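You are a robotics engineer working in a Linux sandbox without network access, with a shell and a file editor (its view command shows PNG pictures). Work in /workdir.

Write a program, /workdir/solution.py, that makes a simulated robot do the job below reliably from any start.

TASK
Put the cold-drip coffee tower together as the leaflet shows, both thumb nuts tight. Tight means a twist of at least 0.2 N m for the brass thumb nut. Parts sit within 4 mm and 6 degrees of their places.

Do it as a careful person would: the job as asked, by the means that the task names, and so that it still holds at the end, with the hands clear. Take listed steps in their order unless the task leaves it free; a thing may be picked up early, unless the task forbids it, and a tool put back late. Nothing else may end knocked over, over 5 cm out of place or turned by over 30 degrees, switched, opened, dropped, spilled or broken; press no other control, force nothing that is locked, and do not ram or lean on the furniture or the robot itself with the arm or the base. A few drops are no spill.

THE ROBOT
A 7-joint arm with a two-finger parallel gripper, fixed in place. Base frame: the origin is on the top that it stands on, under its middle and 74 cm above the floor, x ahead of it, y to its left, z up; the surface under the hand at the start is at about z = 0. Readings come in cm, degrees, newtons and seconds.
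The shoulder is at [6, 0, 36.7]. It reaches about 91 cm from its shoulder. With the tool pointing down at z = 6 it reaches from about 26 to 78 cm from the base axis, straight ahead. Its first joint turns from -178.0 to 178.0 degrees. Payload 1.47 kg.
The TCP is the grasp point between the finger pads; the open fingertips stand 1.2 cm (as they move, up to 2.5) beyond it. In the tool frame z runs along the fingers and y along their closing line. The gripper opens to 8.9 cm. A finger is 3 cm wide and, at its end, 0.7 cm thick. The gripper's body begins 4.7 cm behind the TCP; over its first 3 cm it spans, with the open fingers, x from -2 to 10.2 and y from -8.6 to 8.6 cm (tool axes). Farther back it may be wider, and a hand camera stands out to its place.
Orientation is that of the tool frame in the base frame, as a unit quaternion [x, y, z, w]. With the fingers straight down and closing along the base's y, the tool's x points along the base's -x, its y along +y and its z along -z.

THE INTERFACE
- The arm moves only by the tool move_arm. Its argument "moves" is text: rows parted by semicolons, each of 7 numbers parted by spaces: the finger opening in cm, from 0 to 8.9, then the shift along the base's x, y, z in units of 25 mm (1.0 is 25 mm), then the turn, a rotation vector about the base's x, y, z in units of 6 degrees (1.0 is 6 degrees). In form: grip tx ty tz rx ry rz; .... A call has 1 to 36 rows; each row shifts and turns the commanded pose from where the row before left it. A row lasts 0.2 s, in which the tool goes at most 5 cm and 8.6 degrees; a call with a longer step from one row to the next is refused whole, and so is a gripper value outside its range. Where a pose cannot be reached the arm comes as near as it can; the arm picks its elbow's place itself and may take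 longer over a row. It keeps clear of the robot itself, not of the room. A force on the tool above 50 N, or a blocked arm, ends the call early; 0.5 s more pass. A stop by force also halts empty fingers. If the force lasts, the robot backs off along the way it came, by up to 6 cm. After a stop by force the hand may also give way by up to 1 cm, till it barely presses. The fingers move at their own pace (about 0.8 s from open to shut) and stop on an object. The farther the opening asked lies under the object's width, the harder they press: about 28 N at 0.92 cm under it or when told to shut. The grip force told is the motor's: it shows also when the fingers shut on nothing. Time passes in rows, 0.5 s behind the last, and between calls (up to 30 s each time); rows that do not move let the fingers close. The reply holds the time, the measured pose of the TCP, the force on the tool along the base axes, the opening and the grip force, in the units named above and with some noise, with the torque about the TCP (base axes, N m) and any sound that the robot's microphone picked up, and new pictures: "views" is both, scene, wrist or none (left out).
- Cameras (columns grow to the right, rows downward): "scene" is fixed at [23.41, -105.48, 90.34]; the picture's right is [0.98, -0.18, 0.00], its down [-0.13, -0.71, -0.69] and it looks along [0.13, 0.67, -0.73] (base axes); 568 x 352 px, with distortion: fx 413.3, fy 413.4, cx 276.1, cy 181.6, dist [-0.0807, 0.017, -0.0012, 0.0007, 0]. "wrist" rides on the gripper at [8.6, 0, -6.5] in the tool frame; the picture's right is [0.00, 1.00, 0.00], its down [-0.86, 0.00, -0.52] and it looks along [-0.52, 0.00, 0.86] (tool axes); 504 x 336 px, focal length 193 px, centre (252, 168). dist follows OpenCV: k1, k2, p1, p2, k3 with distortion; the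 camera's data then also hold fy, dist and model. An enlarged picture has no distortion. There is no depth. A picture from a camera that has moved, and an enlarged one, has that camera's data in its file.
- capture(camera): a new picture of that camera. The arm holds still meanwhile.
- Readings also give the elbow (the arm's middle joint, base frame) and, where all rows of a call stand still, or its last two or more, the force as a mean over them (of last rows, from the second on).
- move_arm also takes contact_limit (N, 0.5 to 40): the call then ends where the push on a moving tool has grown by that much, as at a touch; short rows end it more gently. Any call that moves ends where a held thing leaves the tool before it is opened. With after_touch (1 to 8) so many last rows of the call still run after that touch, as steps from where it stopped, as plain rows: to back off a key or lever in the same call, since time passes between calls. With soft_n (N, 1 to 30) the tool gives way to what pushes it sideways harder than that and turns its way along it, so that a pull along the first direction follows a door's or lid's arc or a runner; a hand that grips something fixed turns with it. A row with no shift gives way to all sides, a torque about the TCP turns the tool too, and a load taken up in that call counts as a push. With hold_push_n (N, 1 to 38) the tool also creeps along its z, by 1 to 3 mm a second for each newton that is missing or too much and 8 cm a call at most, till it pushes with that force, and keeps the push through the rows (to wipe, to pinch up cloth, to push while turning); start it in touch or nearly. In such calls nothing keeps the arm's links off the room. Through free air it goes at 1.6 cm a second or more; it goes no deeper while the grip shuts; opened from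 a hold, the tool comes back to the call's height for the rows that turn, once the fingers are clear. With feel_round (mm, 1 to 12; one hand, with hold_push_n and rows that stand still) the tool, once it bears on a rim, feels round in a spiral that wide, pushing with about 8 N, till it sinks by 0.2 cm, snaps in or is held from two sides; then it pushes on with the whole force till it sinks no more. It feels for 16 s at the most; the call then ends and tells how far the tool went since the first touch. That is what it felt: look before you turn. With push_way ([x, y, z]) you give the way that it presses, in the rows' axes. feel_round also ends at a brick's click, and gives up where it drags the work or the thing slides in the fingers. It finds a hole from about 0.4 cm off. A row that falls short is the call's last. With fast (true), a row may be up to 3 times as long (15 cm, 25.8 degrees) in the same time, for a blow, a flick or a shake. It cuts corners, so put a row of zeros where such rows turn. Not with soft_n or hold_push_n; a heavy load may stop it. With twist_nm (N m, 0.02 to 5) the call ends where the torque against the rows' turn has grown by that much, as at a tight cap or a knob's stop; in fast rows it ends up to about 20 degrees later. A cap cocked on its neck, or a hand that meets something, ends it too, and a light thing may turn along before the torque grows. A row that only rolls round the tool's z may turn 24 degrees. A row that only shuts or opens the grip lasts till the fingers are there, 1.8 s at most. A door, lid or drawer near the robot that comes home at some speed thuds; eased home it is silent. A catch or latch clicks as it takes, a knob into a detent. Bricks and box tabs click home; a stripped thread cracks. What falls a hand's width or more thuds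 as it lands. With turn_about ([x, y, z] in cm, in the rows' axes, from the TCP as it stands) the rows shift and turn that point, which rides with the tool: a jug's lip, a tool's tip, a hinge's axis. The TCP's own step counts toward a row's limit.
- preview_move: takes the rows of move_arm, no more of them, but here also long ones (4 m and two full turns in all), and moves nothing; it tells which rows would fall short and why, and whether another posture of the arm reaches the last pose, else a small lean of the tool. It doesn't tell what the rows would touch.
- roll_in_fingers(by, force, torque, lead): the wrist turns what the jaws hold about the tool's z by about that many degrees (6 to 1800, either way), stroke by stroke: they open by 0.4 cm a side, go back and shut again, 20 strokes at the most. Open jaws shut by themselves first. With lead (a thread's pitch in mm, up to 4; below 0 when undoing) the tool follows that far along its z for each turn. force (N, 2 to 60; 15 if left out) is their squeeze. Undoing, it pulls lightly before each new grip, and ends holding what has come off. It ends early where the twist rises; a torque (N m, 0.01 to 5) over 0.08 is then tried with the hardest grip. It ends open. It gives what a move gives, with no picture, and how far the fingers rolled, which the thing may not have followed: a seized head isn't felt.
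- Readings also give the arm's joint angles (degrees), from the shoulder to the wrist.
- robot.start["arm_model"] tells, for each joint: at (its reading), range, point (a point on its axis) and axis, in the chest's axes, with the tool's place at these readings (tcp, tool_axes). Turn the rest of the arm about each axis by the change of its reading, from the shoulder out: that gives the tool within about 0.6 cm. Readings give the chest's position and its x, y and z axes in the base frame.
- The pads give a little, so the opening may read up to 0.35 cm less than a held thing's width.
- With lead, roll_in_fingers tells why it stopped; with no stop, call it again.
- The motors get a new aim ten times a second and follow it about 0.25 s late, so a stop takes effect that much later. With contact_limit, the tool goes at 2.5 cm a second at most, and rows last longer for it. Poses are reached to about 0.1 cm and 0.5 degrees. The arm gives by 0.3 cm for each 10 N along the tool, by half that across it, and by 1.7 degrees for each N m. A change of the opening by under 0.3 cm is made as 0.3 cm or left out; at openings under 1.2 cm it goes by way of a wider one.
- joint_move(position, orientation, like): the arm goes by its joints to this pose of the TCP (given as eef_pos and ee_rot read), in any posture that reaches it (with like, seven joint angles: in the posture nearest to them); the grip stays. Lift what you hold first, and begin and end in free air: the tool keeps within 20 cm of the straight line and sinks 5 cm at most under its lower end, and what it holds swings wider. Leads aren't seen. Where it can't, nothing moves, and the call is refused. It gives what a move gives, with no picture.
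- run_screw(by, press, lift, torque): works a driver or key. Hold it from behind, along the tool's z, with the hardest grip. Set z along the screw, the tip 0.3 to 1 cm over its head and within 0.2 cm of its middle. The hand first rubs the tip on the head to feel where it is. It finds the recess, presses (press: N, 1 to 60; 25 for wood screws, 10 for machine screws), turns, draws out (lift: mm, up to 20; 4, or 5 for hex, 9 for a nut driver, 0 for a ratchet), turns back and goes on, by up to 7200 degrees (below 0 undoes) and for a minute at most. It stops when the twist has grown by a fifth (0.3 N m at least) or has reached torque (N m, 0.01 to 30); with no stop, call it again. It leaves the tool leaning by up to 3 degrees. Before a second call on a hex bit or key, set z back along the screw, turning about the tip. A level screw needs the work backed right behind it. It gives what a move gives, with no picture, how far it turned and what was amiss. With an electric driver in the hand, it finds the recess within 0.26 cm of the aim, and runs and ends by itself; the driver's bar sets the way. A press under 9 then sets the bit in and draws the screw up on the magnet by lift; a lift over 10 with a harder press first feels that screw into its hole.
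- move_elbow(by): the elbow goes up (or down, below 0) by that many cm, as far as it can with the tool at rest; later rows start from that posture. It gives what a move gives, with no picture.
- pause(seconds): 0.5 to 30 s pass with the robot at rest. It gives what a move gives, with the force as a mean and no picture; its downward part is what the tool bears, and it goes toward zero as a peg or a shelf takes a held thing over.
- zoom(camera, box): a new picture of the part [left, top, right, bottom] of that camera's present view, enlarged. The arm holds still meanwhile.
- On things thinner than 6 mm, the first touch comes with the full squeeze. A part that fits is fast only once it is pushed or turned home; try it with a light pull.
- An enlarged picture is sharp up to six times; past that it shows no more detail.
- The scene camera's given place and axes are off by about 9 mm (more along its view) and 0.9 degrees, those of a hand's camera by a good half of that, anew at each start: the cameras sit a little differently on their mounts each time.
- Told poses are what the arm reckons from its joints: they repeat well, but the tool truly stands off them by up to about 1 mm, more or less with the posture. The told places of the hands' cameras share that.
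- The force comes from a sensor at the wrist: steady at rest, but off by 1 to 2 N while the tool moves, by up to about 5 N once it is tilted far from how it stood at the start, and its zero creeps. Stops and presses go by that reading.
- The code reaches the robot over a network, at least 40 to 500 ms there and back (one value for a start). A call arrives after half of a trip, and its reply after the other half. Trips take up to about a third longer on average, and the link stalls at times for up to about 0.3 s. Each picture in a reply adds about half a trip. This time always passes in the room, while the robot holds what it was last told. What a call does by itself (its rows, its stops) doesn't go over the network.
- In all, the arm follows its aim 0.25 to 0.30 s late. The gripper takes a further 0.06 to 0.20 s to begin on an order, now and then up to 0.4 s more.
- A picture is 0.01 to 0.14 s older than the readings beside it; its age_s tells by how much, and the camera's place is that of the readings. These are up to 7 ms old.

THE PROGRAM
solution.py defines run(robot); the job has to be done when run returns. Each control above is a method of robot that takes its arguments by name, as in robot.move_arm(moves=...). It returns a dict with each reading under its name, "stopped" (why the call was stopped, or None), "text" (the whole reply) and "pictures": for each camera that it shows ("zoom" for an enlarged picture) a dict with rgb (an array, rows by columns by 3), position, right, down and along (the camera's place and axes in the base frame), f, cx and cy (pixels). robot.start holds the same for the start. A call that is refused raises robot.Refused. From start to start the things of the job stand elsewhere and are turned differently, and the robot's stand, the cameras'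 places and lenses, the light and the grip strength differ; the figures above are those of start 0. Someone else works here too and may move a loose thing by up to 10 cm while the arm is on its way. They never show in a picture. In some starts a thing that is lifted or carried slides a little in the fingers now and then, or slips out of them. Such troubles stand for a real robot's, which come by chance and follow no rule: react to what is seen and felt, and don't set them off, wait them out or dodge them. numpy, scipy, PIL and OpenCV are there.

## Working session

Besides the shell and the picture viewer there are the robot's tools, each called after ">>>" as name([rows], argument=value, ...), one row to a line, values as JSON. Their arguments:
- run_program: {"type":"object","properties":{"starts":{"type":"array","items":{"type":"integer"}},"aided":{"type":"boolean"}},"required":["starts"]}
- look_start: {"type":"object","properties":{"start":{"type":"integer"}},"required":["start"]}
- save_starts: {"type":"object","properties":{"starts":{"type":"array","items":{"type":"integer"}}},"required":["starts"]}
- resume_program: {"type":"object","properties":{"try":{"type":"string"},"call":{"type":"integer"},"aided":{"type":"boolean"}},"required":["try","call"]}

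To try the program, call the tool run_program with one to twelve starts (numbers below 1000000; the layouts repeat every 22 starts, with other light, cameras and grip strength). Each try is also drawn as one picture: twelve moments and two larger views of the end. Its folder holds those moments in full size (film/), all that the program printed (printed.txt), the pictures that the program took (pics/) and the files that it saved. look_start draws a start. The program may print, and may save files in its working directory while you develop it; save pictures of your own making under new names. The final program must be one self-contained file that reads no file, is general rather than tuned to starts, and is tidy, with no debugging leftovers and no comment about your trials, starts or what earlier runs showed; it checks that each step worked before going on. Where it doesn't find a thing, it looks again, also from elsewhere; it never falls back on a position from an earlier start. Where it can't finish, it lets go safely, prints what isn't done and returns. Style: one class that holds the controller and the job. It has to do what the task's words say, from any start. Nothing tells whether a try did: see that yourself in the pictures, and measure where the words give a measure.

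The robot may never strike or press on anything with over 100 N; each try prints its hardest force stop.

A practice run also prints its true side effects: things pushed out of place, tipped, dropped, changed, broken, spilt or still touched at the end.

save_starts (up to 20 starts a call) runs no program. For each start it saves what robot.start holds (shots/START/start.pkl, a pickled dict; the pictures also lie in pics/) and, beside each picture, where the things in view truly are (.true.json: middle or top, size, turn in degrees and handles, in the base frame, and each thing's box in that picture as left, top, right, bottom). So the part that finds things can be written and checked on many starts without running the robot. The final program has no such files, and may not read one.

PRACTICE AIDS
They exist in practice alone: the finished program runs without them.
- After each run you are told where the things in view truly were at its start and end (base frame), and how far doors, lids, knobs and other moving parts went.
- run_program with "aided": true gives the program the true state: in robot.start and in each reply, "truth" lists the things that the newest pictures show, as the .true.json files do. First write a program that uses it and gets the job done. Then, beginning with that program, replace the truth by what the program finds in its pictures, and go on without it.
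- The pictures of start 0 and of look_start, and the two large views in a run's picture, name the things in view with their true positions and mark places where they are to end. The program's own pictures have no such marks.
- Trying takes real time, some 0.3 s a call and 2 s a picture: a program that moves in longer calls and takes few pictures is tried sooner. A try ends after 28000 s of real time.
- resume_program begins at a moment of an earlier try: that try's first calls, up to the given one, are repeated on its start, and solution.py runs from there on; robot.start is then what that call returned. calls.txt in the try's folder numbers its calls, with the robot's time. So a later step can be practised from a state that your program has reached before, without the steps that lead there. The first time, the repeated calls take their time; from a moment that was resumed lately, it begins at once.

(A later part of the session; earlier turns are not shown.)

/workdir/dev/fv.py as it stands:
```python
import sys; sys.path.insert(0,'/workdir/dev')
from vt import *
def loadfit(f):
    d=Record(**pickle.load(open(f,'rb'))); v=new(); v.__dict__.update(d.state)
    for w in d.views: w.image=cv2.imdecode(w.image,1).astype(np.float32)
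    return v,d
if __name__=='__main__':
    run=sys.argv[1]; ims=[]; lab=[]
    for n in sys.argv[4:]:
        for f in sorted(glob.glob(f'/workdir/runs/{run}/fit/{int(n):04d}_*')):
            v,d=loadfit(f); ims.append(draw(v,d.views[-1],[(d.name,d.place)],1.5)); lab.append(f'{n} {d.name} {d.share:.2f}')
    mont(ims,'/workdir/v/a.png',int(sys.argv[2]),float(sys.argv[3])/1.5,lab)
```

```bash
cd /workdir && cat src/c_vision.py src/c_find.py
```

```text
    # ---- measuring parts in the hand camera's pictures

    def as_view(self, picture):
        axes = Rotation.from_matrix(np.c_[picture["right"], picture["down"], picture["along"]]).as_matrix()
        return Record(image=picture["rgb"].astype(np.float32), tool=pose(picture["position"], axes) @ inverse(LENS),
                      f=picture["f"], centre=np.array([picture["cx"], picture["cy"]]), fields={},
                      size=np.array(picture["rgb"].shape[1::-1]), opening=self.reading["gripper_width"], held=self.load)

    def foresee(self, tool):
        """The view, without its image, that the camera would have with the hand at a pose."""
        return Record(tool=tool, f=WIDE_F, centre=WIDE_SIZE / 2, size=WIDE_SIZE, opening=self.reading["gripper_width"],
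                      held=self.load)

    def eye(self, view):
        return (view.tool @ self.lens)[:3, 3]

    def project(self, view, points):
        local = carry(inverse(view.tool @ self.lens), points)
        return view.centre + view.f * local[..., :2] / np.maximum(local[..., 2:], 0.5)

    def pixels_per_cm(self, view, point):
        return view.f / max(carry(inverse(view.tool @ self.lens), [point])[0, 2], 1.0)

    def shown(self, view, points, name=None, place=None):
        """Which of the points, on the named part at that place, lie in the picture with nothing before them."""
        blockers = [(finger_solids(view.opening), view.tool @ ACROSS, 0.12), (HAND_SOLIDS[:1], view.tool, 0.12)]
        if name:
            blockers.append((shape_of(name).opaque, place, -0.04))
        if view.held and view.held[0] != name:
            blockers.append((shape_of(view.held[0]).solids, view.tool @ view.held[1], 0.25))
        blockers += [(shape_of(other).opaque, at, -0.04) for other, at in self.parts.items()
                     if other != name and np.linalg.norm((at[:3, 3] - points[0])[:2]) < 25]
        pixels, lifted = self.project(view, points), points + 0.2 * unit(self.eye(view) - points)
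        free = ((pixels > 3) & (pixels < view.size - 3)).all(axis=1)
        for solids, frame, grow in blockers:
            local = carry(inverse(frame), np.vstack([lifted[free], self.eye(view)]))
            hidden = np.zeros(len(local) - 1, bool)
            for solid in solids:
                hidden |= hidden_by(solid, local[:-1], local[-1], grow)
            free[free] = ~hidden
        return free

    def edges(self, name, place, view, spacing):
        """A part's edge points that a view shows: in the room, in the picture, and their normals there."""
        points, ways = outline(shape_of(name), place, self.eye(view), spacing)
        keep = self.shown(view, points, name, place)
        points, ways = points[keep], ways[keep]
        pixels = self.project(view, points)
        tangent = unit(self.project(view, points + 0.01 * ways) - pixels)
        return points, pixels, tangent[:, ::-1] * [1, -1]

    def search(self, name, places, shifts, views, step):
        """Of all places, each moved by every shift: the one whose edges match the views best."""
        best = (-np.inf, places[0])
        for place in places:
            total, count = np.zeros(len(shifts)), 10
            for view in views:
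                points, _, normals = self.edges(name, place, view, 0.6)
                if len(points):
                    blur = max(0.8, round(1.2 * step * self.pixels_per_cm(view, places[0][:3, 3])) / 2)
                    if blur not in view.fields:
                        view.fields[blur] = edge_field(view.image, blur)
                    field = sample(view.fields[blur], self.project(view, points + shifts[:, None]))
                    doubled = np.c_[normals[:, 0] ** 2 - normals[:, 1] ** 2, 2 * normals.prod(axis=1)]
                    total, count = total + np.einsum("snk,nk->s", field, doubled), count + len(points)
            if total.max() / count > best[0]:
                best = (total.max() / count, pose(shifts[total.argmax()]) @ place)
        return best[1]

    def refine(self, name, start, views, freedom, with_lens=False, slack=(0.12, 0.06, 0.03), hold=0.0):
        """Slide a part along the twists in freedom till its edges lie on those in the views.

        Gives the place and the share of its edges that were found. With with_lens, the camera's seat
        on the hand is fitted along with it. hold: so many edge points' worth of pull back to the start.
        """
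        place, gone = start, np.zeros(len(freedom) + 6 * with_lens)
        arms = skin(shape_of(name).solids, 1.5) @ start[:3, :3].T
        moves = freedom[:, None, :3] + np.radians(np.cross(freedom[:, None, 3:], arms))
        levers = np.r_[np.linalg.norm(moves, axis=2).mean(axis=1), np.zeros(6 * with_lens)]
        for width in slack:
            terms = []
            for view in views:
                points, pixels, normals = self.edges(name, place, view, 0.2)
                if len(points) < 8:
                    continue
                scale = view.f / carry(inverse(view.tool @ self.lens), points)[:, 2]
                spread = np.maximum(width * scale, 0.6)
                offsets, clear = edge_peaks(view.image, pixels, normals, np.ceil(2.5 * spread.max()),
                                            max(3, 0.22 * np.median(scale)))
                pull = np.stack([((self.project(view, points + 0.01 * axis) - pixels) * normals).sum(axis=1) / 0.01
                                 for axis in np.eye(3)], axis=1)
                slopes = np.c_[pull, np.radians(np.cross(points - place[:3, 3], pull))] @ freedom.T
                if with_lens:
                    axes = view.tool[:3, :3]
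                    slopes = np.c_[slopes, -pull @ axes, -np.radians(np.cross(points - self.eye(view), pull)) @ axes]
                terms.append((slopes / spread[:, None], offsets / spread[:, None], clear))
            if not terms:
                return place, 0.0
            change, stiffness = 0 * gone, hold * (levers / width) ** 2
            for _ in range(8):
                normal, push, found = np.diag(0.05 + stiffness), -stiffness * gone, []
                for slopes, offsets, clear in terms:
                    votes = clear * np.exp(-0.5 * (offsets - (slopes @ change)[:, None]) ** 2)
                    mass = votes.sum(axis=1)
                    weight = mass / (mass + 0.15)
                    normal = normal + slopes.T @ (slopes * weight[:, None])
                    push = push + slopes.T @ (weight * (votes * offsets).sum(axis=1) / (mass + 1e-9))
                    found.append(votes.max(axis=1))
                change = np.linalg.solve(normal, push)
            place, gone = nudge(place, change[:len(freedom)] @ freedom), gone + change
            if with_lens:
                self.lens = nudge(self.lens, change[len(freedom):])
        found = np.concatenate(found)
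        return place, float(np.minimum(2 * found, 1).sum() / (len(found) + 5))

    # ---- finding things on the table

    def flatten(self, view, image, z):
        """A view's image laid on the level plane at height z, in the map's cells, and which cells it covers."""
        covered = np.ones(image.shape[:2], np.float32)
        for x, z0, z1, hx, hy in finger_solids(view.opening):
            corners = list(itertools.product((x - hx - 0.2, x + hx + 0.2), (-hy - 0.3, hy + 0.3), (z0, z1 + 0.3)))
            if z1 > -3:
                pixels = self.project(view, carry(view.tool @ ACROSS, corners))
                cv2.fillConvexPoly(covered, cv2.convexHull(pixels.astype(np.int32)), 0)
        camera = np.array([[view.f, 0, view.centre[0] - 0.5], [0, view.f, view.centre[1] - 0.5], [0, 0, 1]])
        cells = np.array([[CELL, 0, self.corner[0]], [0, CELL, self.corner[1]], [0, 0, z], [0, 0, 1]])
        warp = dict(M=camera @ inverse(view.tool @ self.lens)[:3] @ cells, dsize=(MAP_SIZE, MAP_SIZE),
                    flags=cv2.INTER_LINEAR | cv2.WARP_INVERSE_MAP)
        eye, (rows, columns) = self.eye(view), np.ogrid[:MAP_SIZE, :MAP_SIZE]
        near = np.hypot(self.corner[0] + CELL * columns - eye[0], self.corner[1] + CELL * rows - eye[1])
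        return (cv2.warpPerspective(image, borderMode=cv2.BORDER_REPLICATE, **warp),
                (cv2.warpPerspective(covered, **warp) > 0.99) & (near < 1.3 * (eye[2] - z)))

    def edge_map(self, views, z, maps):
        """The edges that the views agree on at height z; maps keeps those worked out before."""
        if z not in maps:
            flat = [self.flatten(view, view.image, z) for view in views]
            maps[z] = (sum(edge_field(image, 0.8, 2.5) * covered[..., None] for image, covered in flat)
                       / sum((covered for _, covered in flat), 0.7)[..., None]).astype(np.float32)
        return maps[z]

    def spots(self, name, yaws, views, maps):
        """Where on the table the level edges of an upright part match best."""
        points, ways = outline(shape_of(name), np.eye(4), 1000 * EZ, 0.2)
        keep = (np.abs(ways[:, 2]) < 0.8) & (points[:, 2] < 10)
        points, ways, levels = points[keep], ways[keep], np.round(points[keep, 2] / 0.7) * 0.7
        half = int(np.linalg.norm(points[:, :2], axis=1).max() / CELL) + 2
        scores = np.zeros((len(yaws), MAP_SIZE, MAP_SIZE), np.float32)
        for score, yaw in zip(scores, yaws):
            cells = np.round(carry(turn(EZ, yaw), points)[:, 1::-1] / CELL).astype(int) + half
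            doubled = 2 * (np.arctan2(ways[:, 1], ways[:, 0]) + np.radians(yaw + 90))
            for z in np.unique(levels):
                for channel, weights in enumerate((np.cos(doubled), np.sin(doubled))):
                    kernel = np.zeros((2 * half + 1, 2 * half + 1), np.float32)
                    np.add.at(kernel, tuple(cells[levels == z].T), weights[levels == z] / len(points))
                    score += cv2.filter2D(self.edge_map(views, z, maps)[..., channel], -1, kernel)
        return [pose([*(self.corner + CELL * np.array([column, row])), 0]) @ turn(EZ, yaws[scores[:, row, column].argmax()])
                for row, column in highest(scores.max(axis=0), 8)]

    def tint(self, name, place, views):
        """A part's colour against the grey table round it: lightness, red over green, blue over green (logs)."""
        model = shape_of(name)
        points = carry(place, skin(model.solids, 0.7) * [0.7, 0.7, 1])
        reach = np.linalg.norm((points - points.mean(axis=0))[:, :2], axis=1).max() / 0.7
        around = np.concatenate([(reach + out) * circle(24) for out in (1, 2.5, 4)]) + points.mean(axis=0) * [1, 1, 0]
        tints = []
        for view in views:
            inner, outer = points[self.shown(view, points, name, place)], around[self.shown(view, around)]
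            if len(inner) > len(points) / 8 and len(outer) > 12:
                own, table = (np.log(sample(view.image, self.project(view, p)) + 5) @ TINT_AXES for p in (inner, outer))
                greyest = np.argsort(np.linalg.norm(table[:, 1:] - [-0.1, 0.03], axis=1))[:len(table) // 2]
                tints.append(np.median(own, axis=0) - np.median(table[greyest], axis=0))
        return np.median(tints, axis=0) if tints else np.full(3, 9.0)

    def valve_spots(self, views):
        """Places for the valve, lying or leaning, with its knob at a brass patch that no other part explains."""
        cells = self.corner + CELL * np.moveaxis(np.indices((MAP_SIZE, MAP_SIZE))[::-1], 0, -1)
        tints = [np.log(view.image + 5) @ TINT_AXES for view in views]
        brass = [np.clip(-t[..., 2] - 2 * np.abs(t[..., 1] - 0.12), 0, 0.3).astype(np.float32) for t in tints]
        for height in (1.1, 2.6, 4.1, 5.6):
            flat = [self.flatten(view, image, height) for view, image in zip(views, brass)]
            agreed = sum(image * covered for image, covered in flat) / sum((covered for _, covered in flat), 0.7)
            agreed = cv2.GaussianBlur(agreed, (0, 0), 1.5) - cv2.GaussianBlur(agreed, (0, 0), 5)
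            for name, at in self.parts.items():
                if name in ("stand", "cup", "nut 1", "nut 2"):
                    x, _, _, *halves = max(shape_of(name).solids, key=lambda solid: solid[3])
                    agreed[depth_in((x, -99, 99, *halves), carry(inverse(at), np.dstack([cells, 0 * agreed]))) < 0.7] = 0
            for peak in highest(agreed, 5 if height < 2 else 2):
                knob = pose([*cells[tuple(peak)], height])
                tilt = turn(EY, np.degrees(np.arccos((height - 0.15) / KNOB))) @ pose(-KNOB * EZ)
                nearest = sorted(views, key=lambda view: np.linalg.norm(self.eye(view) - knob[:3, 3]))[:5]
                yield self.search("valve", knob @ turn(EZ, np.arange(0, 360, 7.5)) @ tilt,
                                  grid((EX, 0.6, 0.3), (EY, 0.6, 0.3)), nearest, 0.3)

    def patches(self, name, views, near):
        """The likeliest spots for a fallen part, to judge by its colour: on the table, the stand's foot or a shelf."""
        part, known, rated = kind_of(name), np.concatenate([self.obstacles(), OWN_BODY]), []
        hue, size = unit(part.tint * [0.3, 1, 0.8]), part.width / CELL / 3.5
        tints = [(np.log(view.image + 5) @ TINT_AXES * [0.3, 1, 0.8]).astype(np.float32) for view in views]
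        boards = [(at, [solid for solid in shape_of(other).solids if solid[4]][-1])
                  for other, at in self.parts.items() if kind_of(other).period == 180]
        for at, board in [(np.eye(4), (0, -3, 0, 200, 200)), *boards]:
            level = at[2, 3] + board[2]
            flat = [self.flatten(view, tint, level + part.width / 2) for view, tint in zip(views, tints)]
            total = sum(np.dstack([tint, np.ones_like(covered)]) * covered[..., None] for tint, covered in flat)
            inner, outer = (cv2.GaussianBlur(total, (0, 0), blur) for blur in (size, 2.5 * size))
            contrast = inner[..., :3] / (inner[..., 3:] + 0.01) - outer[..., :3] / (outer[..., 3:] + 0.01)
            likeness = (contrast @ hue - np.linalg.norm(np.cross(contrast, hue), axis=2)) * (total[..., 3] > 0)
            taller = cKDTree(known[known[:, 2] > level + 0.6, :2])
            for peak in highest(likeness, 60):
                spot = np.r_[self.corner + CELL * peak[::-1], level]
                if depth_in(board, carry(inverse(at), [spot - 0.5 * EZ]))[0] < 0 and taller.query(spot[:2])[0] > 0.7:
                    misses = sum(np.linalg.norm(miss[:3, 3] - spot) < 3 for miss in self.missed)
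                    far = np.linalg.norm(spot[:2] - near[:2, 3]) / 20
                    rated.append((likeness[tuple(peak)] / (1 + far ** 2) / 3 ** misses, spot))
        return [spot for _, spot in sorted(rated, key=lambda pair: -pair[0])[:3]]

    def rating(self, name, place, share, views):
        """How sure it is that a part is at a place, from the share of its edges that were found and from its colour."""
        tint = kind_of(name).tint
        odd = np.linalg.norm((self.tint(name, place, views) - tint) * [0.2 if name in self.fallen else 0.45, 1, 0.8])
        return share - 2 * lack(0.12 + 0.25 * np.linalg.norm(tint[1:]), odd)

    def find(self, name, views, maps):
        """Where the views show a loose part in its usual posture, or None."""
        best, found = 0.49, None
        yaws = np.arange(0, max(kind_of(name).period, 1), 6)
        for place in self.valve_spots(views) if name == "valve" else self.spots(name, yaws, views, maps):
            place, share = self.refine(name, place, views, self.freedom(name, place), slack=(0.3, 0.12))
            taken = any(depth_in(solid, carry(inverse(at) @ place, [[0, 0, 0.6]]))[0] < 0.5
                        for other, at in self.parts.items() if name not in ("valve", "holder") and other != name
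                        for solid in shape_of(other).solids)
            if share > best and not taken:
                score = (self.rating(name, place, share, views)
                         - (lack(5, self.outside(place[:3, 3])) / 100 if name == "valve" else 0)
                         - 0.15 * any(np.linalg.norm((miss - place)[:3, 3]) < 2.5 for miss in self.missed))
                if score > best:
                    best, found = score, grounded(name, place)
        return found

    def best_rest(self, name, spot, views):
        """Of all the ways in which a part can rest near a spot, the one that fits the views best, and its rating."""
        half, rated = shape_of(name).height / 2, []
        reach = np.clip(half, 1.2, 3)
        for tilt in kind_of(name).tilts:
            rest = pose(-half * np.sin(np.radians(tilt)) * EX) @ resting(name, tilt)
            places = pose(spot) @ turn(EZ, np.arange(0, 360 if tilt % 180 else 1, 10)) @ rest
            for some in np.array_split(places, 9 if tilt % 180 else 1):
                place = self.search(name, some, grid((EX, reach, reach / 10), (EY, reach, reach / 10)), views, reach / 10)
                place, share = self.refine(name, place, views, self.freedom(name, place), slack=(0.25, 0.12, 0.06, 0.04))
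                rated.append((place, self.rating(name, place, share, views)))
        return max(rated, key=lambda pair: pair[1])

    def freedom(self, name, place):
        """The twists along which a part that rests on something is fitted."""
        if name == "valve":
            return np.r_[np.eye(6)[:2], np.c_[np.zeros((2, 3)), place[:3, :2].T]]
        return LEVEL if kind_of(name).period or rest_of(name, place) % 180 else LEVEL[:2]

    def find_stand(self, views):
        """Find the stand by its ring and its posts, and fit the camera's seat on the hand to it."""
        lens = self.lens
        for spot in self.spots("stand", [0], views, {}):
            nearest = sorted(views, key=lambda view: np.linalg.norm(self.eye(view) - spot[:3, 3]))[:4]
            place = self.search("stand", spot @ turn(EZ, np.arange(0, 180, 5)),
                                grid((EX, 1.2, 0.4), (EY, 1.2, 0.4)), nearest, 0.4)
            place, share = self.refine("stand", place, views, LEVEL, True, (0.6, 0.6, 0.3, 0.15, 0.08))
            if share > 0.65 and np.linalg.norm((self.lens - LENS)[:3, 3]) < 3:
                return place
            self.lens = lens
        return None

    def find_clutter(self, views):
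        """Points on whatever else stands about: the heights at which the views agree on its pattern."""
        heights, agreement = np.arange(0, 30, 0.7), []
        greys = [view.image.mean(axis=2) for view in views]
        for z in heights:
            total = squares = count = 0
            for view, grey in zip(views, greys):
                image, covered = self.flatten(view, grey, z)
                pattern = cv2.GaussianBlur(image, (0, 0), 0.7) - cv2.GaussianBlur(image, (0, 0), 2)
                pattern *= covered / np.sqrt(cv2.GaussianBlur(pattern ** 2, (0, 0), 2) + 2.5 ** 2)
                total, squares, count = total + pattern, squares + pattern ** 2, count + covered
            agreement.append(cv2.GaussianBlur((total ** 2 - squares) / (count * (count - 1) + 4), (0, 0), 2))
        height = heights[np.argmax(agreement, axis=0)]
        smooth = ndimage.maximum_filter(height, 3) - ndimage.minimum_filter(height, 3) < 3
        patches, _ = ndimage.label((np.max(agreement, axis=0) > 0.27) & smooth)
        keep = (patches > 0) & (np.bincount(patches.ravel())[patches] > 60) & (height > 2)
        rows, columns = 3 * np.argwhere(keep[::3, ::3]).T
        points = np.c_[self.corner + CELL * np.c_[columns, rows], height[rows, columns]]
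        known = np.concatenate([self.obstacles(), OWN_BODY])
        return points[cKDTree(known[:, :2]).query(points[:, :2])[0] > 3.5]
```

```bash
cd /workdir && cat src/c_look.py src/c_plan.py; cat dev/sum.sh dev/t_ins.py dev/build.py dev/hook.py
```

```text
    # ---- looking

    def look(self):
        return self.as_view(self.robot.capture(camera="wrist")["pictures"]["wrist"])

    def close_up(self, points, margin=0.8):
        """An enlarged picture of what lies round the points."""
        wide = self.foresee(self.tool)
        pixels = self.project(wide, points).clip(0, WIDE_SIZE)
        span = np.ptp(pixels, axis=0) + 2 * margin * self.pixels_per_cm(wide, np.mean(points, axis=0))
        size = np.clip(np.ceil((span / [3, 2]).max()), 28, 168) * np.array([3, 2])
        corner = np.clip((pixels.min(axis=0) + pixels.max(axis=0) - size) / 2, 0, WIDE_SIZE - size)
        box = [int(value) for value in (*corner, *(corner + size))]
        return self.as_view(self.robot.zoom(camera="wrist", box=box)["pictures"]["zoom"])

    def view_of(self, name, place, margin=0.8):
        return self.close_up(carry(place, skin(shape_of(name).solids, 1.5)), margin)

    def with_room(self, tool):
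        """Poses at and over the given one at which the hand stands well clear, the lowest first."""
        tools = raised(tool, np.arange(0, 27, 2))
        gap = np.minimum(*self.clearance(tools, self.reading["gripper_width"], self.obstacles(), self.load))
        return tools[(gap > 2) & (posture(tools).spare > 0.5)]

    def visit(self, tool):
        """Go to a pose to look from, or as little above it as leaves room. False if the arm can't."""
        arrived = any(self.reach(free) for free in self.with_room(tool)[:4:3])
        self.rest()
        return arrived

    def stations_for(self, point, tool):
        """Poses beside the tool's, or else upright ones, from which the camera has a free view of a point; best first."""
        radius, bearing, height = to_polar(pose(point))[:3]
        rated = []
        for over in [tool, *from_polar([(radius, bearing, height + 9, 0, 0, spin) for spin in (0, 90, -90)])]:
            ahead, aside = over[:3, :2].T * [1, 1, 0]
            for shift, cost in ((-6 * ahead, 0), (10 * aside, 4), (-10 * aside, 4), (15 * aside, 12), (-15 * aside, 12)):
                for station in self.with_room(pose(shift) @ over)[:1]:
                    view = self.foresee(station)
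                    if self.shown(view, point + 0.3 * EZ + circle(6)).all():
                        rated.append((cost + np.linalg.norm(self.eye(view) - point) + 12 * (over is not tool), station))
        return [station for _, station in sorted(rated, key=lambda pair: pair[0])[:4]]

    def look_from(self, stations):
        """A wide picture from each station (in polar terms) that the arm can get to."""
        return [self.look() for station in stations if self.visit(from_polar(station))]

    def look_round(self, place, spread, height=34):
        """Wide pictures of a place from four sides."""
        radius, bearing = to_polar(place)[:2]
        radii = np.clip(radius - 2 + spread * np.array([-1, 0, 1, 0]), 34, 74)
        stations = np.array([(out, bearing + np.degrees(aside * spread / max(radius, 30)), height, 0, -min(out - 26, 35), 0)
                             for out, aside in zip(radii, (0, 1, 0, -1))])
        return self.look_from(stations[self.near_yard(stations)])

    def near_yard(self, stations):
        """Which stations lie so near the parts that no wall is to be feared there."""
        return self.outside(from_polar(stations)[:, :3, 3]) < 15

    def survey(self):
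        """Find the stand, the loose parts and what else is in the way, straying only a little from ground seen to be open."""
        scene = self.robot.start["pictures"]["scene"]
        gaze = scene["position"] - scene["along"] * scene["position"][2] / scene["along"][2]
        ahead, open_ground = to_polar(pose(gaze)) * np.eye(6)[1], [gaze, SHOULDER + EY, SHOULDER - EY]
        self.corner = gaze[:2] - CELL * MAP_SIZE / 2
        self.leave_start()
        views, stations, waiting = [], AHEAD + ahead, np.zeros((0, 6))
        for pattern in (ASIDE, AGAIN):
            waiting = np.r_[waiting, pattern + ahead, np.multiply(pattern, [1, -1, 1, 1, 1, -1]) + ahead]
            while True:
                if len(stations):
                    self.lookouts += list(stations)
                    views += self.look_from(stations)
                    self.find_upright(views)
                found = [at[:3, 3] for at in self.parts.values()]
                self.yard = ConvexHull(np.array(open_ground + found)[:, :2]).equations
                near = self.near_yard(waiting)
                stations, waiting = waiting[near], waiting[~near]
                if not len(stations):
                    break
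            if "valve" not in self.parts and (valve := self.find("valve", views, {})) is not None:
                self.parts["valve"] = valve
            if set(STEPS) < set(self.parts):
                break
        if "stand" not in self.parts:
            raise Trouble("the stand was not found")
        self.yard = ConvexHull(self.obstacles()[:, :2]).equations
        self.clutter = self.find_clutter(views)

    def find_upright(self, views):
        """Find afresh all parts but the valve. The first time that the stand is seen, closer views of it are added."""
        if "stand" not in self.parts:
            if (stand := self.find_stand(views)) is None:
                return
            self.parts["stand"], self.corner = stand, stand[:2, 3] - CELL * MAP_SIZE / 2
            views += self.calibrate(views)
        self.parts, maps = {"stand": self.parts["stand"]}, {}
        for name in sorted({*STEPS, "holder"} - {"valve"}):
            if (place := self.find(name, views, maps)) is not None:
                self.parts[name] = place

    def leave_start(self):
        """Rise over whatever may stand about, and unwind the wrist."""
        radius, bearing, height, _, _, spin = to_polar(self.tool)
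        spin = (spin + self.joints[6] + 180) % 360 - 180 - self.joints[6]
        for share in (1, 0.5, 0):
            self.slide(from_polar([radius, bearing, max(height, 40), 0, 0, share * spin]))

    def calibrate(self, earlier):
        """Look at the stand from three sides, and fit its place and the camera's seat to all views."""
        radius, bearing = to_polar(self.parts["stand"])[:2]
        wide, close = [], []
        for spin in (0, -120, 120):
            wide += self.look_from([(radius, bearing, 31, 0, 0, spin)])
            close.append(self.view_of("stand", self.parts["stand"]))
        self.parts["stand"], _ = self.refine("stand", self.parts["stand"], earlier + wide + close, LEVEL, True,
                                             (0.3, 0.15, 0.08, 0.04, 0.03))
        return wide

    def inspect(self, name, around=None):
        """Measure a part that rests on something from close by, and give the view. None if it is not where it was."""
        place = self.parts[name]
        self.rest()
        points = carry(place, skin(shape_of(name).solids, 1.5))
        view = self.close_up(points if around is None else points[np.linalg.norm(points - around, axis=1) < 12], 1.8)
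        fitted, share = self.refine(name, place, [view], self.freedom(name, place), hold=2)
        if share < 0.75:
            turns = (0, -3, 3, -6, 6) if len(self.freedom(name, place)) > 2 else [0]
            near = self.search(name, nudge(place, np.outer(turns, LEVEL[2])), grid((EX, 1.2, 0.1), (EY, 1.2, 0.1)), [view], 0.15)
            near, better = self.refine(name, near, [view], self.freedom(name, near), hold=2)
            if better > share + 0.1:
                fitted, share = near, better
        if share < 0.55:
            return None
        self.parts[name] = grounded(name, fitted)
        return view

    def examine(self, name, spots):
        """Go from spot to spot and look closely from three sides for a fallen part. Its place, or None."""
        for spot in spots:
            over, views = from_polar([*to_polar(pose(spot))[:2], spot[2] + 8, 0, 0, 0]), []
            for station in self.stations_for(spot, over):
                if len(views) < 3 and self.visit(station):
                    views.append(self.close_up(spot + kind_of(name).width / 2 * EZ + shape_of(name).height / 2 * circle(8), 2.5))
            place, rating = self.best_rest(name, spot, views) if views else (None, 0)
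            if rating > 0.55:
                return place
            self.missed.append(pose(spot))
        return None

    def relocate(self, name, near):
        """Find a part that has gone from a place, looking from more and more sides."""
        self.parts.pop(name, None)
        self.lost, views = near, []
        any_way = name in self.fallen and len(kind_of(name).tilts) > 1
        for spread in (7, 16, None):
            views += self.look_round(near, spread) if spread else self.look_from(self.lookouts)
            if views:
                place = self.examine(name, self.patches(name, views, near)) if any_way else self.find(name, views, {})
                if place is not None:
                    self.parts[name] = place
                    return
        self.fallen ^= {name}  # it may well lie otherwise than was thought
        raise Trouble(f"the {name} was not found")

    def find_tower(self):
        """Find the tower anew by its topmost shelf or its stand, and take the rest to have moved along."""
        tower = {name: self.parts[name] for name in ["stand", *self.done]}
        top = [name for name in tower if kind_of(name).period][-1]
        views, loose = self.look_round(tower[top], 10, 46), {name: at for name, at in self.parts.items() if name not in tower}
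        self.parts = dict(loose)
        place = self.search(top, nudge(tower[top], np.outer(np.arange(-40, 41, 4), LEVEL[2])),
                            grid((EX, 12, 0.5), (EY, 12, 0.5)), views, 0.5)
        place, share = self.refine(top, place, views, LEVEL, slack=(0.4, 0.2, 0.1))
        moved = place @ inverse(tower[top]) if share > 0.5 else np.eye(4)
        self.parts.update({name: moved @ at for name, at in tower.items()})

    def review(self, name):
        """Measure in all directions a part that should be in the tower. False if it is not to be seen there."""
        seat, freedom = self.parts[name], np.eye(6)[:6 if kind_of(name).period else 5]
        for station in [None, *self.stations_for(carry(seat, [shape_of(name).height * EZ])[0], self.tool)[:3]]:
            if station is None or self.visit(station):
                self.rest()
                view = self.view_of(name, seat)
                place, share = self.refine(name, seat, [view], freedom, slack=(0.2, 0.12, 0.06, 0.03), hold=0.5)
                if share < 0.55:
                    view = self.view_of(name, raised(seat, kind_of(name).entry / 2), 1 + kind_of(name).entry / 2)
                    place = self.search(name, [seat], np.outer(np.arange(0, kind_of(name).entry + 0.3, 0.1), EZ), [view], 0.2)
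                    place, share = self.refine(name, place, [view], freedom, slack=(0.4, 0.2, 0.12, 0.06, 0.03), hold=0.2)
                if share > 0.55:
                    self.parts[name] = place
                    if self.in_seat(name, kind_of(name).thread):
                        return True
        return self.parts[name] is not seat

    def measure_held(self, standing=False):
        """Measure how the part sits in the hand, and give its place; standing: it has not been lifted yet."""
        self.rest()
        view = self.view_of(self.held, self.tool @ self.in_hand, 1.5)
        place, (x, y, z), anew = view.tool @ self.seated, view.tool[:3, :3].T, standing
        if standing:
            fitted, share = self.refine(self.held, place, [view], self.freedom(self.held, place), hold=1)
            if share < 0.55 and self.held == "valve":  # the pads may have swung it round
                knob = pose(carry(place, [KNOB * EZ])[0])
                swung = self.search("valve", knob @ turn(EZ, np.arange(-45, 46, 3)) @ inverse(knob) @ place,
                                    grid((EX, 0.6, 0.1), (EY, 0.6, 0.1)), [view], 0.15)
                fitted, share = self.refine("valve", swung, [view], self.freedom("valve", swung), hold=1)
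        else:
            pads = view.tool @ pose(1.5 * EZ)
            rocking = np.r_[np.radians(np.cross(y, (place - pads)[:3, 3])), y]
            freedom = np.array([[*x, 0, 0, 0], [*y, 0, 0, 0], [*z, 0, 0, 0], rocking])
            fitted, share = self.refine(self.held, place, [view], freedom, hold=1)
            slid = self.search(self.held, [place], grid((place[:3, 2], 1.0, 0.1)), [view], 0.1)
            slid, better = self.refine(self.held, slid, [view], freedom, hold=1)
            if better > share + 0.04:
                fitted, share, anew = slid, better, True
            if share < 0.65:
                view = self.view_of(self.held, raised(place, -1.3), 2.5)
                rocked = pads @ turn(EY, np.arange(-36, 37, 3)) @ inverse(pads) @ place
                slides = grid((x, 2, 0.15), (z, 2.4, 0.15)) - 1.3 * (EZ - y[2] * y)
                slid = self.search(self.held, rocked, slides, [view], 0.15)
                slid, better = self.refine(self.held, slid, [view], freedom, hold=1)
                if better > share + 0.15:
                    fitted, share, anew = slid, better, True
        if share > 0.45:
            self.in_hand = inverse(view.tool) @ fitted
            self.seated = self.in_hand if anew else self.seated
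        return view.tool @ self.in_hand

    # ---- choosing grasps

    def strain(self, name, tools, width, opening, rises):
        """What speaks against working at each tool pose, to be come to from straight above; inf where it can't be."""
        cloud, cost = self.obstacles(without=name), np.full(len(tools), np.inf)
        height = np.minimum(*(self.clearance(tools, gape, cloud[:0])[1] for gape in (width, opening)))
        left, gap = np.flatnonzero((height > 0) & (posture(tools).spare > 0.05)), np.full(len(tools), 9.0)
        for rise in rises:
            gap[left] = np.minimum(gap[left], self.clearance(raised(tools[left], rise), opening, cloud)[0])
            left = left[gap[left] > -0.05]
        if len(left):
            bulk = carry(tools[left], [[10, 0, -8], [0, 7, -6], [0, -7, -6], [0, 0, -15], [0, 0, -25]])
            astray = lack(0.3 * bulk[..., 2], self.outside(bulk)).max(axis=1)
            cost[left] = (self.postures(tools[left], max(rises), cloud)[0] + astray / 5 + 100 * lack(height[left], 0.12)
                          + 1.5 * lack(gap[left], 2) ** 2 + 60 * lack(gap[left], 0.3))
        return cost

    def outside(self, points):
        """How far points lie outside of the area in which the parts were found."""
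        return (points[..., :2] @ self.yard[:, :2].T + self.yard[:, 2]).max(axis=-1)

    def choose_grasp(self, name, targets, rises, square=True):
        """The best way to take a part to one of targets: its cost, the grip, and the tool's pose for taking it."""
        best, places = Record(cost=np.inf), self.parts[name] @ turns_of(name)
        for grip in grips_for(name, rest_of(name, self.parts[name])):
            if grip.cost >= best.cost:
                break
            if square and grip.skew:
                continue
            tools = places @ grip.pose
            taking = grip.cost + self.strain(name, tools, grip.width, grip.width + 0.9, (0, HOVER / 2, HOVER))
            for tool in self.failed:
                taking += 4 * (np.abs(tools - tool)[:, :3] * [4, 4, 4, 0.5] < 1).all(axis=(1, 2))
            if taking.min() < best.cost:
                cost = taking.min() + self.strain(name, targets @ grip.pose, grip.width, grip.width + 1.2, rises).min()
                if cost < best.cost:
                    best = Record(cost=cost, grip=grip, tool=tools[taking.argmin()])
        return best

    def rank_places(self, places, rises):
        """Those places for the held part that its grip allows, the one that suits it best first."""
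        cost = self.strain(self.held, places @ inverse(self.in_hand), self.width, self.width + 1.2, rises)
        return places[np.argsort(cost)[:np.isfinite(cost).sum()]]

    def choose_seat(self):
        """Of the held part's poses in the tower, the one that suits its grip best."""
        seats = self.rank_places(self.seats(self.held), rises_of(self.held))
        if not len(seats):
            raise Trouble(f"the {self.held} can't be put in its seat as it is held")
        return seats[0]

    def free_places(self, name, near, release):
        """Places over the table, between the parts and well within reach, where a part may be let go in a pose."""
        spots = self.parts["stand"][:3, 3] * [1, 1, 0] + grid((EX, 44, 2), (EY, 44, 2))
        radius = np.linalg.norm((spots - SHOULDER)[:, :2], axis=1)
        spots = spots[(radius > 30) & (radius < 66) & (self.outside(spots) < 0)]
        body = carry(release, skin(shape_of(name).solids, 1.5)) * [1, 1, 0]
        centre = (body.max(axis=0) + body.min(axis=0)) / 2
        places = (pose(spots)[:, None] @ turn(EZ, np.arange(0, 360, 15)) @ pose(-centre)).reshape(-1, 4, 4)
        feet = carry(places, np.unique(body.round(1), axis=0))
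        cloud = np.concatenate([self.obstacles(without=name), OWN_BODY])
        room = cKDTree(cloud[:, :2]).query(feet[..., :2], distance_upper_bound=7)[0].min(axis=1).clip(0, 7)
        room -= 2 * lack(1, self.outside(feet).max(axis=1)) + np.linalg.norm((places - near)[:, :2, 3], axis=1) / 30
        places = places[np.argsort(-room)[:180:2]] @ release
        return np.concatenate([places, places @ turn(EZ, 180)]) if release[2, 2] < 1 and name != "valve" else places
#!/bin/bash
# sum.sh RUN [from-pattern]: the log without routine lines
for d in /workdir/runs/$1*; do echo "## $(basename $d)"; sed -n "/${2:-.}/,\$p" $d/log.txt | grep -v "^    \|Traceback\|^$\|take beaker True\|stopped: row [0-9]: touch" | sed -e 's/ -\?0\.00/ 0/g; s/^\[\([0-9]*\) [0-9]*s\]/\1/; s/move_arm stopped in //; s/===== /=/' | awk '{ if ($2 ~ /^=/ || $2=="roll") { printf "%s%s", ($2=="roll" ? $3 ($5=="True"?"T":"") : $1 $2 ($3=="t"?"":$3)), " "; nl=1 } else { if (nl) printf "\n"; nl=0; if ($2==last && ++rep>2) next; if ($2!=last) rep=0; last=$2; print substr($0,1,'${W:-130}') } }' | head -${N:-45}; done
import sys,re; sys.path.insert(0,'/workdir/dev')
from fv import *
run,a,b=sys.argv[1],int(sys.argv[2]),int(sys.argv[3])
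ev=[]
for f in sorted(glob.glob(f'/workdir/runs/{run}/fit/*')):
    k=int(f.split('/')[-1][:4])
    if a<=k<=b:
        v,d=loadfit(f); c=carry(d.place,[shape_of(d.name).height/2*EZ])[0]
        ts=[t for t in d.truth if NAMES.get(t['name'])==d.name.rstrip(' 12')]
        t=min(ts,key=lambda t:np.linalg.norm(t['centre']-c)) if ts else {}
        ev.append((k,f"{d.name} q{d.share:.2f} at {d.place[:3,3].round(2)} yaw {np.degrees(np.arctan2(d.place[1,0],d.place[0,0])):.1f} tilt {tilt_of(d.place):.1f} | true {t.get('centre')} {t.get('yaw')} {t.get('tilt','')}"))
for l in open(f'/workdir/runs/{run}/raw.txt'):
    m=re.match(r'(\d+) move_arm.*contact_limit.*eef_pos\': (\[.*?\]).*contact_force\': (\[.*?\]).*moment\': (\[.*?\])',l)
    if m and a<=int(m[1])<=b: ev.append((int(m[1]),f'   PUSH {m[2]} F {m[3]} M {m[4]} {"stopped" in l}'))
for k,s in sorted(ev): print(k,s)
import sys
ORDER=('geo','hand','job','c_head','c_motion','c_vision','c_find','c_look','c_plan','c_job')
s=''.join(open(f'/workdir/src/{n}.py').read() for n in ORDER)
if sys.argv[1:]!=['final']:
    s+='\n'+open('/workdir/dev/hook.py').read()
    for f in sys.argv[1:]: s+='\n'+open(f).read()
open('/workdir/solution.py','w').write(s)
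# development instrumentation, appended to the program by build.py
import pickle as _pk, time as _time, traceback as _tb, os as _os, json as _json
_NAMES={'coffee tower stand':'stand','clear beaker':'beaker','dark shelf':'dark shelf','amber grounds cup':'cup','coffee filter':'filter','pale shelf':'pale shelf','blue water tank':'tank','wooden tank lid':'lid','brass drip valve':'valve','brass thumb nut':'nut','wooden valve holder':'holder'}
class _Proxy:
    def __init__(s,robot,n=0): s._r=robot; s.n=n; s.start=robot.start; s.Refused=robot.Refused; s.log=open('log.txt','w'); s.truth=robot.start.get('truth'); s.t0=_time.time(); s.raw=open('raw.txt','w'); s.pic=None; s.j=[]
    def __getattr__(s,name):
        def f(**kw):
            s.n+=1
            try: r=getattr(s._r,name)(**kw)
            except s._r.Refused as e:
                s.say('REFUSED',name,_f(kw.get('like',[]),0),'from',_f(s.j,0)); raise
            if r.get('truth'): s.truth=r['truth']
            s.j=r.get('joint angles',s.j)
            a={k:(v if k!='moves' else f'{v.count(";")+1} rows {v.split(";")[-1]}') for k,v in kw.items()}
            print(s.n,name,a,{k:r.get(k) for k in ('time','eef_pos','contact_force','moment','gripper_width','gripper_force','joint angles','stopped') if r.get(k) is not None},r['text'] if name in('roll_in_fingers',) or 'sound' in r['text'] or 'would fall short' in r else '',file=s.raw,flush=True)
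            if r.get('stopped') and name!='roll_in_fingers' and not (kw.get('contact_limit') in (3.5,7)): s.say('  stopped:',name,r['stopped'].replace('the force on the tool changed by as much as was asked','touch')[:70].split(';')[0],r['eef_pos'])
            if name=='roll_in_fingers': s.say('  roll',r['fingers rolled'],r['eef_pos'][2],'torque' in str(r['stopped']))
            for k in r:
                if 'sound' in k or 'heard' in k: s.say('  SOUND',r[k])
            if 'would fall short' in r: s.say('  short:',r['text'][:260].replace('\n',' '))
            return r
        return f
    def say(s,*a): print(f'[{s.n} {_time.time()-s.t0:.0f}s]',*a,file=s.log,flush=True)
def _f(a,d=2): return '['+' '.join(f'{v:.{d}f}' for v in np.ravel(a))+']'
def _wrap(name,after):
    orig=getattr(TowerBuilder,name,None)
    if orig is None: return
    def f(self,*a,**k):
        old=Record(parts=dict(self.parts),in_hand=self.in_hand,tool=self.tool,t=_time.time(),held=self.held)
        r=orig(self,*a,**k); m=after(self,old,r,*a,**k)
        if m: self.robot.say(name,m)
        return r
    setattr(TowerBuilder,name,f)
def _state(s): return {k:v for k,v in s.__dict__.items() if k not in('robot','reading','align')}
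def _ck(s,tag): _pk.dump((s.robot.n,_state(s)),open(f'ck_{s.robot.n}_{tag.replace(" ","")}.pkl','wb'))
_ref=TowerBuilder.refine
def _refine(s,name,place,views,freedom,*a,**k):
    r=_ref(s,name,place,views,freedom,*a,**k); s.robot.last=r if getattr(s.robot,'__dict__',{}).get('ln')!=s.robot.n or r[1]>s.robot.last[1] else s.robot.last; s.robot.ln=s.robot.n
    if len(views)<=3 and views and (views[-1].f>200 or s.held==name) and k.get('slack',(0,))[0]!=.25:
        _os.makedirs('fit',exist_ok=True)
        vs=[Record(**{**v.__dict__,'image':cv2.imencode('.png',v.image.astype(np.uint8))[1],'fields':{}}) for v in views]
        _pk.dump(dict(name=name,start=place,place=r[0],share=r[1],views=vs,freedom=freedom,state=_state(s),truth=s.robot.truth),open(f'fit/{s.robot.n:04d}_{name.replace(" ","")}.pkl','wb'))
    return r
TowerBuilder.refine=_refine
_fc=TowerBuilder.find_clutter
def _clut(s,views):
    _pk.dump((s.robot.start.get('truth'),_state(s),[Record(**{**v.__dict__,'image':v.image.astype(np.uint8),'fields':{}}) for v in views]),open('survey.pkl','wb')); return _fc(s,views)
TowerBuilder.find_clutter=_clut
_wrap('survey',lambda s,o,r:(_ck(s,'survey'),f'lens {_f(twist_between(LENS,s.lens))} missing {set(STEPS)-set(s.parts)} clutter {len(s.clutter)}')[1])
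_wrap('choose_grasp',lambda s,o,r,n,*a,**k:f'{n} cost {r.cost:.1f} {_time.time()-o.t:.0f}s '+(f'pick {_f(to_polar(r.tool),0)} w{r.grip.width} grip {_f(r.grip.pose[:3,3],1)}' if np.isfinite(r.cost) else '') if r.cost>7 else '')
def _ins(s,o,r,n,*a):
    t=twist_between(o.parts[n],s.parts[n]); e=_terr(s,n,s.parts[n])
    if (a and s.robot.last[1]<.7) or e or s.robot.last[1]<.65 or np.abs(t[:3]).max()>.25: return f'{n} {bool(r)} q{s.robot.last[1]:.2f} {_f(t[[0,1,5]])}{e}'
_wrap('inspect',_ins)
_wrap('relocate',lambda s,o,r,n,*a:f'{n} {_f(s.parts[n][:3,3],1)} tilt {tilt_of(s.parts[n]):.0f}{_terr(s,n,s.parts[n])}')
def _terr(s,n,T):
    c=carry(T,[[0,0,{'valve':4.35,'lid':1.0}.get(n,shape_of(n).height/2)]])[0]; ts=[t for t in s.robot.truth or [] if _NAMES.get(t['name'])==n.rstrip(' 12')]
    if not ts: return ''
    t=min(ts,key=lambda t:np.linalg.norm(t['centre']-c)); e=c-t['centre']; ti=tilt_of(T)-t.get('tilt',0)
    return f' TRUTH-ERR {_f(e,1)} tilt {ti:.0f}' if np.abs(e).max()>.25 or abs(ti)>2.5 else ''
def _mh(s,o,r,*a,**k):
    t=twist_between(o.in_hand,s.in_hand); e=_terr(s,s.held,r)
    if e or s.robot.last[1]<.65 or np.abs(t[:3]).max()>.15 or np.abs(t[3:]).max()>1: return f'q{s.robot.last[1]:.2f} {_f(t)} w{s.reading["gripper_width"]}{e}'
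_wrap('measure_held',_mh)
_wrap('find_tower',lambda s,o,r:_f(twist_between(o.parts['stand'],s.parts['stand'])))
_wrap('take',lambda s,o,r,n,*a:f'{n} {r} F{s.reading["gripper_force"]}' if not r or n=='beaker' else '')
_wrap('put_aside',lambda s,o,r:f'{o.held} at {_f(to_polar(s.parts[o.held])[:3],0)}')
_wrap('review',lambda s,o,r,n:f'{n} {r} q{s.robot.last[1]:.2f} {_f(twist_between(o.parts[n],s.parts[n]))}{_terr(s,n,s.parts[n])}' if not r or s.robot.last[1]<.7 or _terr(s,n,s.parts[n]) or np.abs(twist_between(o.parts[n],s.parts[n])/[1,1,1,15,15,15]).max()>.15 else '')
_wrap('align',lambda s,o,r,g:f'{_f(twist_between(g,r))}' if np.abs(twist_between(g,r)/[1,1,3,8,8,8]).max()>.08 else '')
_wrap('reach',lambda s,o,r,t,*a:'' if r else (_pk.dump((_state(s),{k:v for k,v in s.reading.items() if k!='pictures'},t,a),open(f'noway_{s.robot.n}.pkl','wb')),f'FAILED {_f(to_polar(t),0)}')[1])
_wrap('can_follow',lambda s,o,r,*a:'' if r else 'NO')
_ins0=TowerBuilder.insert
def _insert(s,name):
    n=[0]; al=s.align
    def a(g): n[0]+=1; return al(g)
    s.align=a
    try: return _ins0(s,name)
    finally:
        del s.align
        if n[0]>1: s.robot.say('insert tries',n[0])
TowerBuilder.insert=_insert
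_fit=TowerBuilder.fit
def _fit2(s,name):
    _ck(s,name); s.robot.say('=====',name,'t',s.reading['time']); return _fit(s,name)
TowerBuilder.fit=_fit2
_ti=Trouble.__init__
def _tinit(e,*a): _ti(e,*a); _P and _P[0].say('TROUBLE',*a,_f(_P[1].tool[:3,3],0))
Trouble.__init__=_tinit; _P=[]
def run(robot):
    b=TowerBuilder(_Proxy(robot)); _P[:]=[b.robot,b]
    if robot.start.get('time',0)>0:
        b.robot.n,st=_pk.load(open(open('/workdir/dev/resume').read().strip(),'rb')); b.__dict__.update(st); b.aim=st.get('aim',b.tool)
    try: b.work()
    except Exception: b.robot.say(_tb.format_exc()); _ck(b,'crash')
    b.robot.say('END',b.done,'t',b.reading['time'])
def _dump(s,tag,name,views,**k):
    vs=[Record(**{**v.__dict__,'image':cv2.imencode('.png',v.image.astype(np.uint8))[1],'fields':{}}) for v in views]
    _pk.dump(dict(name=name,views=vs,state=_state(s),truth=s.robot.truth,**k),open(f'{tag}_{s.robot.n:04d}_{name.replace(" ","")}.pkl','wb'))
_wrap('find',lambda s,o,r,n,views,maps:_dump(s,'find',n,views,place=r) if s.lost is not None else '')
_wrap('patches',lambda s,o,r,n,views,near:(_dump(s,'patch',n,views,near=near),' '.join(_f(p,0) for p in r))[1])
_wrap('best_rest',lambda s,o,r,n,spot,views:(_dump(s,'rest',n,views,spot=spot,place=r[0]),f'{n} q{r[1]:.2f} tilt {tilt_of(r[0]):.0f} views {len(views)}')[1])
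```

```bash
cd /workdir && N=40 W=140 dev/sum.sh 032_start27; python3 dev/t_ins.py 032_start27 90 256 | cut -c1-170 | awk '/PUSH/ {print prev; print} {prev=$0}' | head -60
```

```text
## 032_start27
62 survey lens [-0.22 0.57 0.48 -0.32 0.13 0.11] missing set() clutter 387
62=beaker 97=darkshelf 
97 choose_grasp dark shelf cost 10.7 2s pick [79 -37 3 -17 -25 -33] w5.6 grip [6.3 0.0 2.9]
194 align [-0.13 0 -0.09 0.10 0.54 -0.04]
232 align [0.06 -0.10 0.03 -0.56 -0.11 -0.20]
251 align [0.14 -0.07 0.09 -0.03 -0.67 -0.23]
254 insert tries 11
256=cup 298=filter 
320 inspect cup True q0.69 [0.05 0 0]
335=paleshelf 
346 REFUSED joint_move [-137 4 81 170 -80 9 -66] from [-97 -5 50 154 -56 32 -91]
394=nut1 1000.0 960.0 206.0T 45.0 438=nut2 1000.0 960.0 219.0T 1.0T 487=tank 521=lid 
544 inspect tank True q0.68 [-0.00 -0.01 0]
560=valve 
597 REFUSED joint_move [-13 24 0 78 -0 47 0] from [-5 29 11 86 -60 133 -48]
601 END ['beaker', 'dark shelf', 'cup', 'filter', 'pale shelf', 'nut 1', 'nut 2', 'tank', 'lid', 'valve'] t 1127.5
92 beaker q0.75 at [ 44.35 -18.55   3.38] yaw -3.6 tilt 0.3 | true [44.4, -18.5, 6.7] 44.0 0
93    PUSH [44.38, -18.54, 8.42] F [-0.1, 0.7, 0.7] M [-0.09, 0.01, -0.01] True
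105 dark shelf q0.91 at [ 67.65 -41.49   0.  ] yaw 110.0 tilt 0.0 | true [67.7, -41.4, 0.7] 110.0 0
108    PUSH [69.81, -47.44, 2.91] F [0.0, 0.2, 0.0] M [0.03, -0.01, -0.06] False
128 dark shelf q0.91 at [ 44.35 -18.56  24.71] yaw -39.4 tilt 0.2 | true [44.4, -18.6, 25.5] 141.0 0
129    PUSH [49.31, -22.68, 23.53] F [0.0, 0.5, -0.6] M [0.0, -0.07, -0.09] False
129    PUSH [49.31, -22.68, 23.53] F [0.0, 0.5, -0.6] M [0.0, -0.07, -0.09] False
130    PUSH [49.34, -22.64, 19.36] F [-0.1, 0.6, -0.6] M [-0.05, -0.06, -0.08] False
130    PUSH [49.34, -22.64, 19.36] F [-0.1, 0.6, -0.6] M [-0.05, -0.06, -0.08] False
131    PUSH [49.34, -22.66, 18.82] F [-0.5, 0.4, 0.3] M [-0.03, -0.09, -0.04] True
140 dark shelf q0.87 at [ 44.31 -18.59  16.45] yaw -39.5 tilt 0.2 | true [44.4, -18.6, 17.3] 141.0 1
141    PUSH [49.31, -22.64, 18.8] F [-1.2, 1.0, 0.4] M [-0.06, -0.14, -0.05] True
147 dark shelf q0.88 at [ 44.39 -18.57  16.4 ] yaw -39.5 tilt 0.1 | true [44.4, -18.6, 17.2] 141.0 1
148    PUSH [49.35, -22.63, 18.82] F [-1.6, 0.7, 0.6] M [-0.02, -0.16, -0.03] True
154 dark shelf q0.87 at [ 44.39 -18.48  16.48] yaw -39.5 tilt 0.1 | true [44.5, -18.5, 17.3] 141.0 0
155    PUSH [49.37, -22.54, 18.78] F [-2.2, 1.3, 0.9] M [-0.11, -0.15, -0.08] True
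161 dark shelf q0.87 at [ 44.28 -18.49  16.48] yaw -39.5 tilt 0.0 | true [44.4, -18.5, 17.3] 141.0 0
162    PUSH [49.29, -22.57, 18.7] F [-0.3, 0.5, 0.7] M [-0.05, -0.1, -0.06] True
171 dark shelf q0.88 at [ 44.29 -18.58  16.32] yaw -39.6 tilt 0.1 | true [44.4, -18.6, 17.1] 140.0 0
172    PUSH [49.27, -22.7, 18.8] F [0.2, 1.8, 0.2] M [0.01, -0.09, -0.1] True
175 dark shelf q0.87 at [ 44.31 -18.6   16.37] yaw -39.6 tilt 0.1 | true [44.4, -18.6, 17.2] 140.0 0
176    PUSH [49.29, -22.67, 18.77] F [0.2, 1.5, -0.1] M [0.04, -0.08, -0.08] True
194 dark shelf q0.88 at [ 44.4  -18.54  16.31] yaw -39.6 tilt 0.5 | true [44.5, -18.5, 17.1] 141.0 1
195    PUSH [49.36, -22.65, 18.84] F [-1.3, 1.0, -0.1] M [-0.07, -0.13, -0.05] True
213 dark shelf q0.86 at [ 44.45 -18.42  16.53] yaw -39.7 tilt 0.3 | true [44.5, -18.4, 17.3] 141.0 1
214    PUSH [49.39, -22.54, 18.76] F [-2.2, -1.3, -0.3] M [-0.09, -0.06, -0.04] True
232 dark shelf q0.84 at [ 44.35 -18.45  16.53] yaw -39.7 tilt 0.7 | true [44.4, -18.4, 17.4] 141.0 1
233    PUSH [49.32, -22.46, 17.3] F [0.2, -0.8, -1.5] M [-0.11, -0.09, -0.07] True
251 dark shelf q0.86 at [ 44.29 -18.54  15.01] yaw -39.8 tilt 0.8 | true [44.3, -18.5, 15.8] 141.0 1
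252    PUSH [49.18, -22.57, 16.04] F [0.8, 0.2, -1.0] M [-0.08, -0.1, -0.08] True
```

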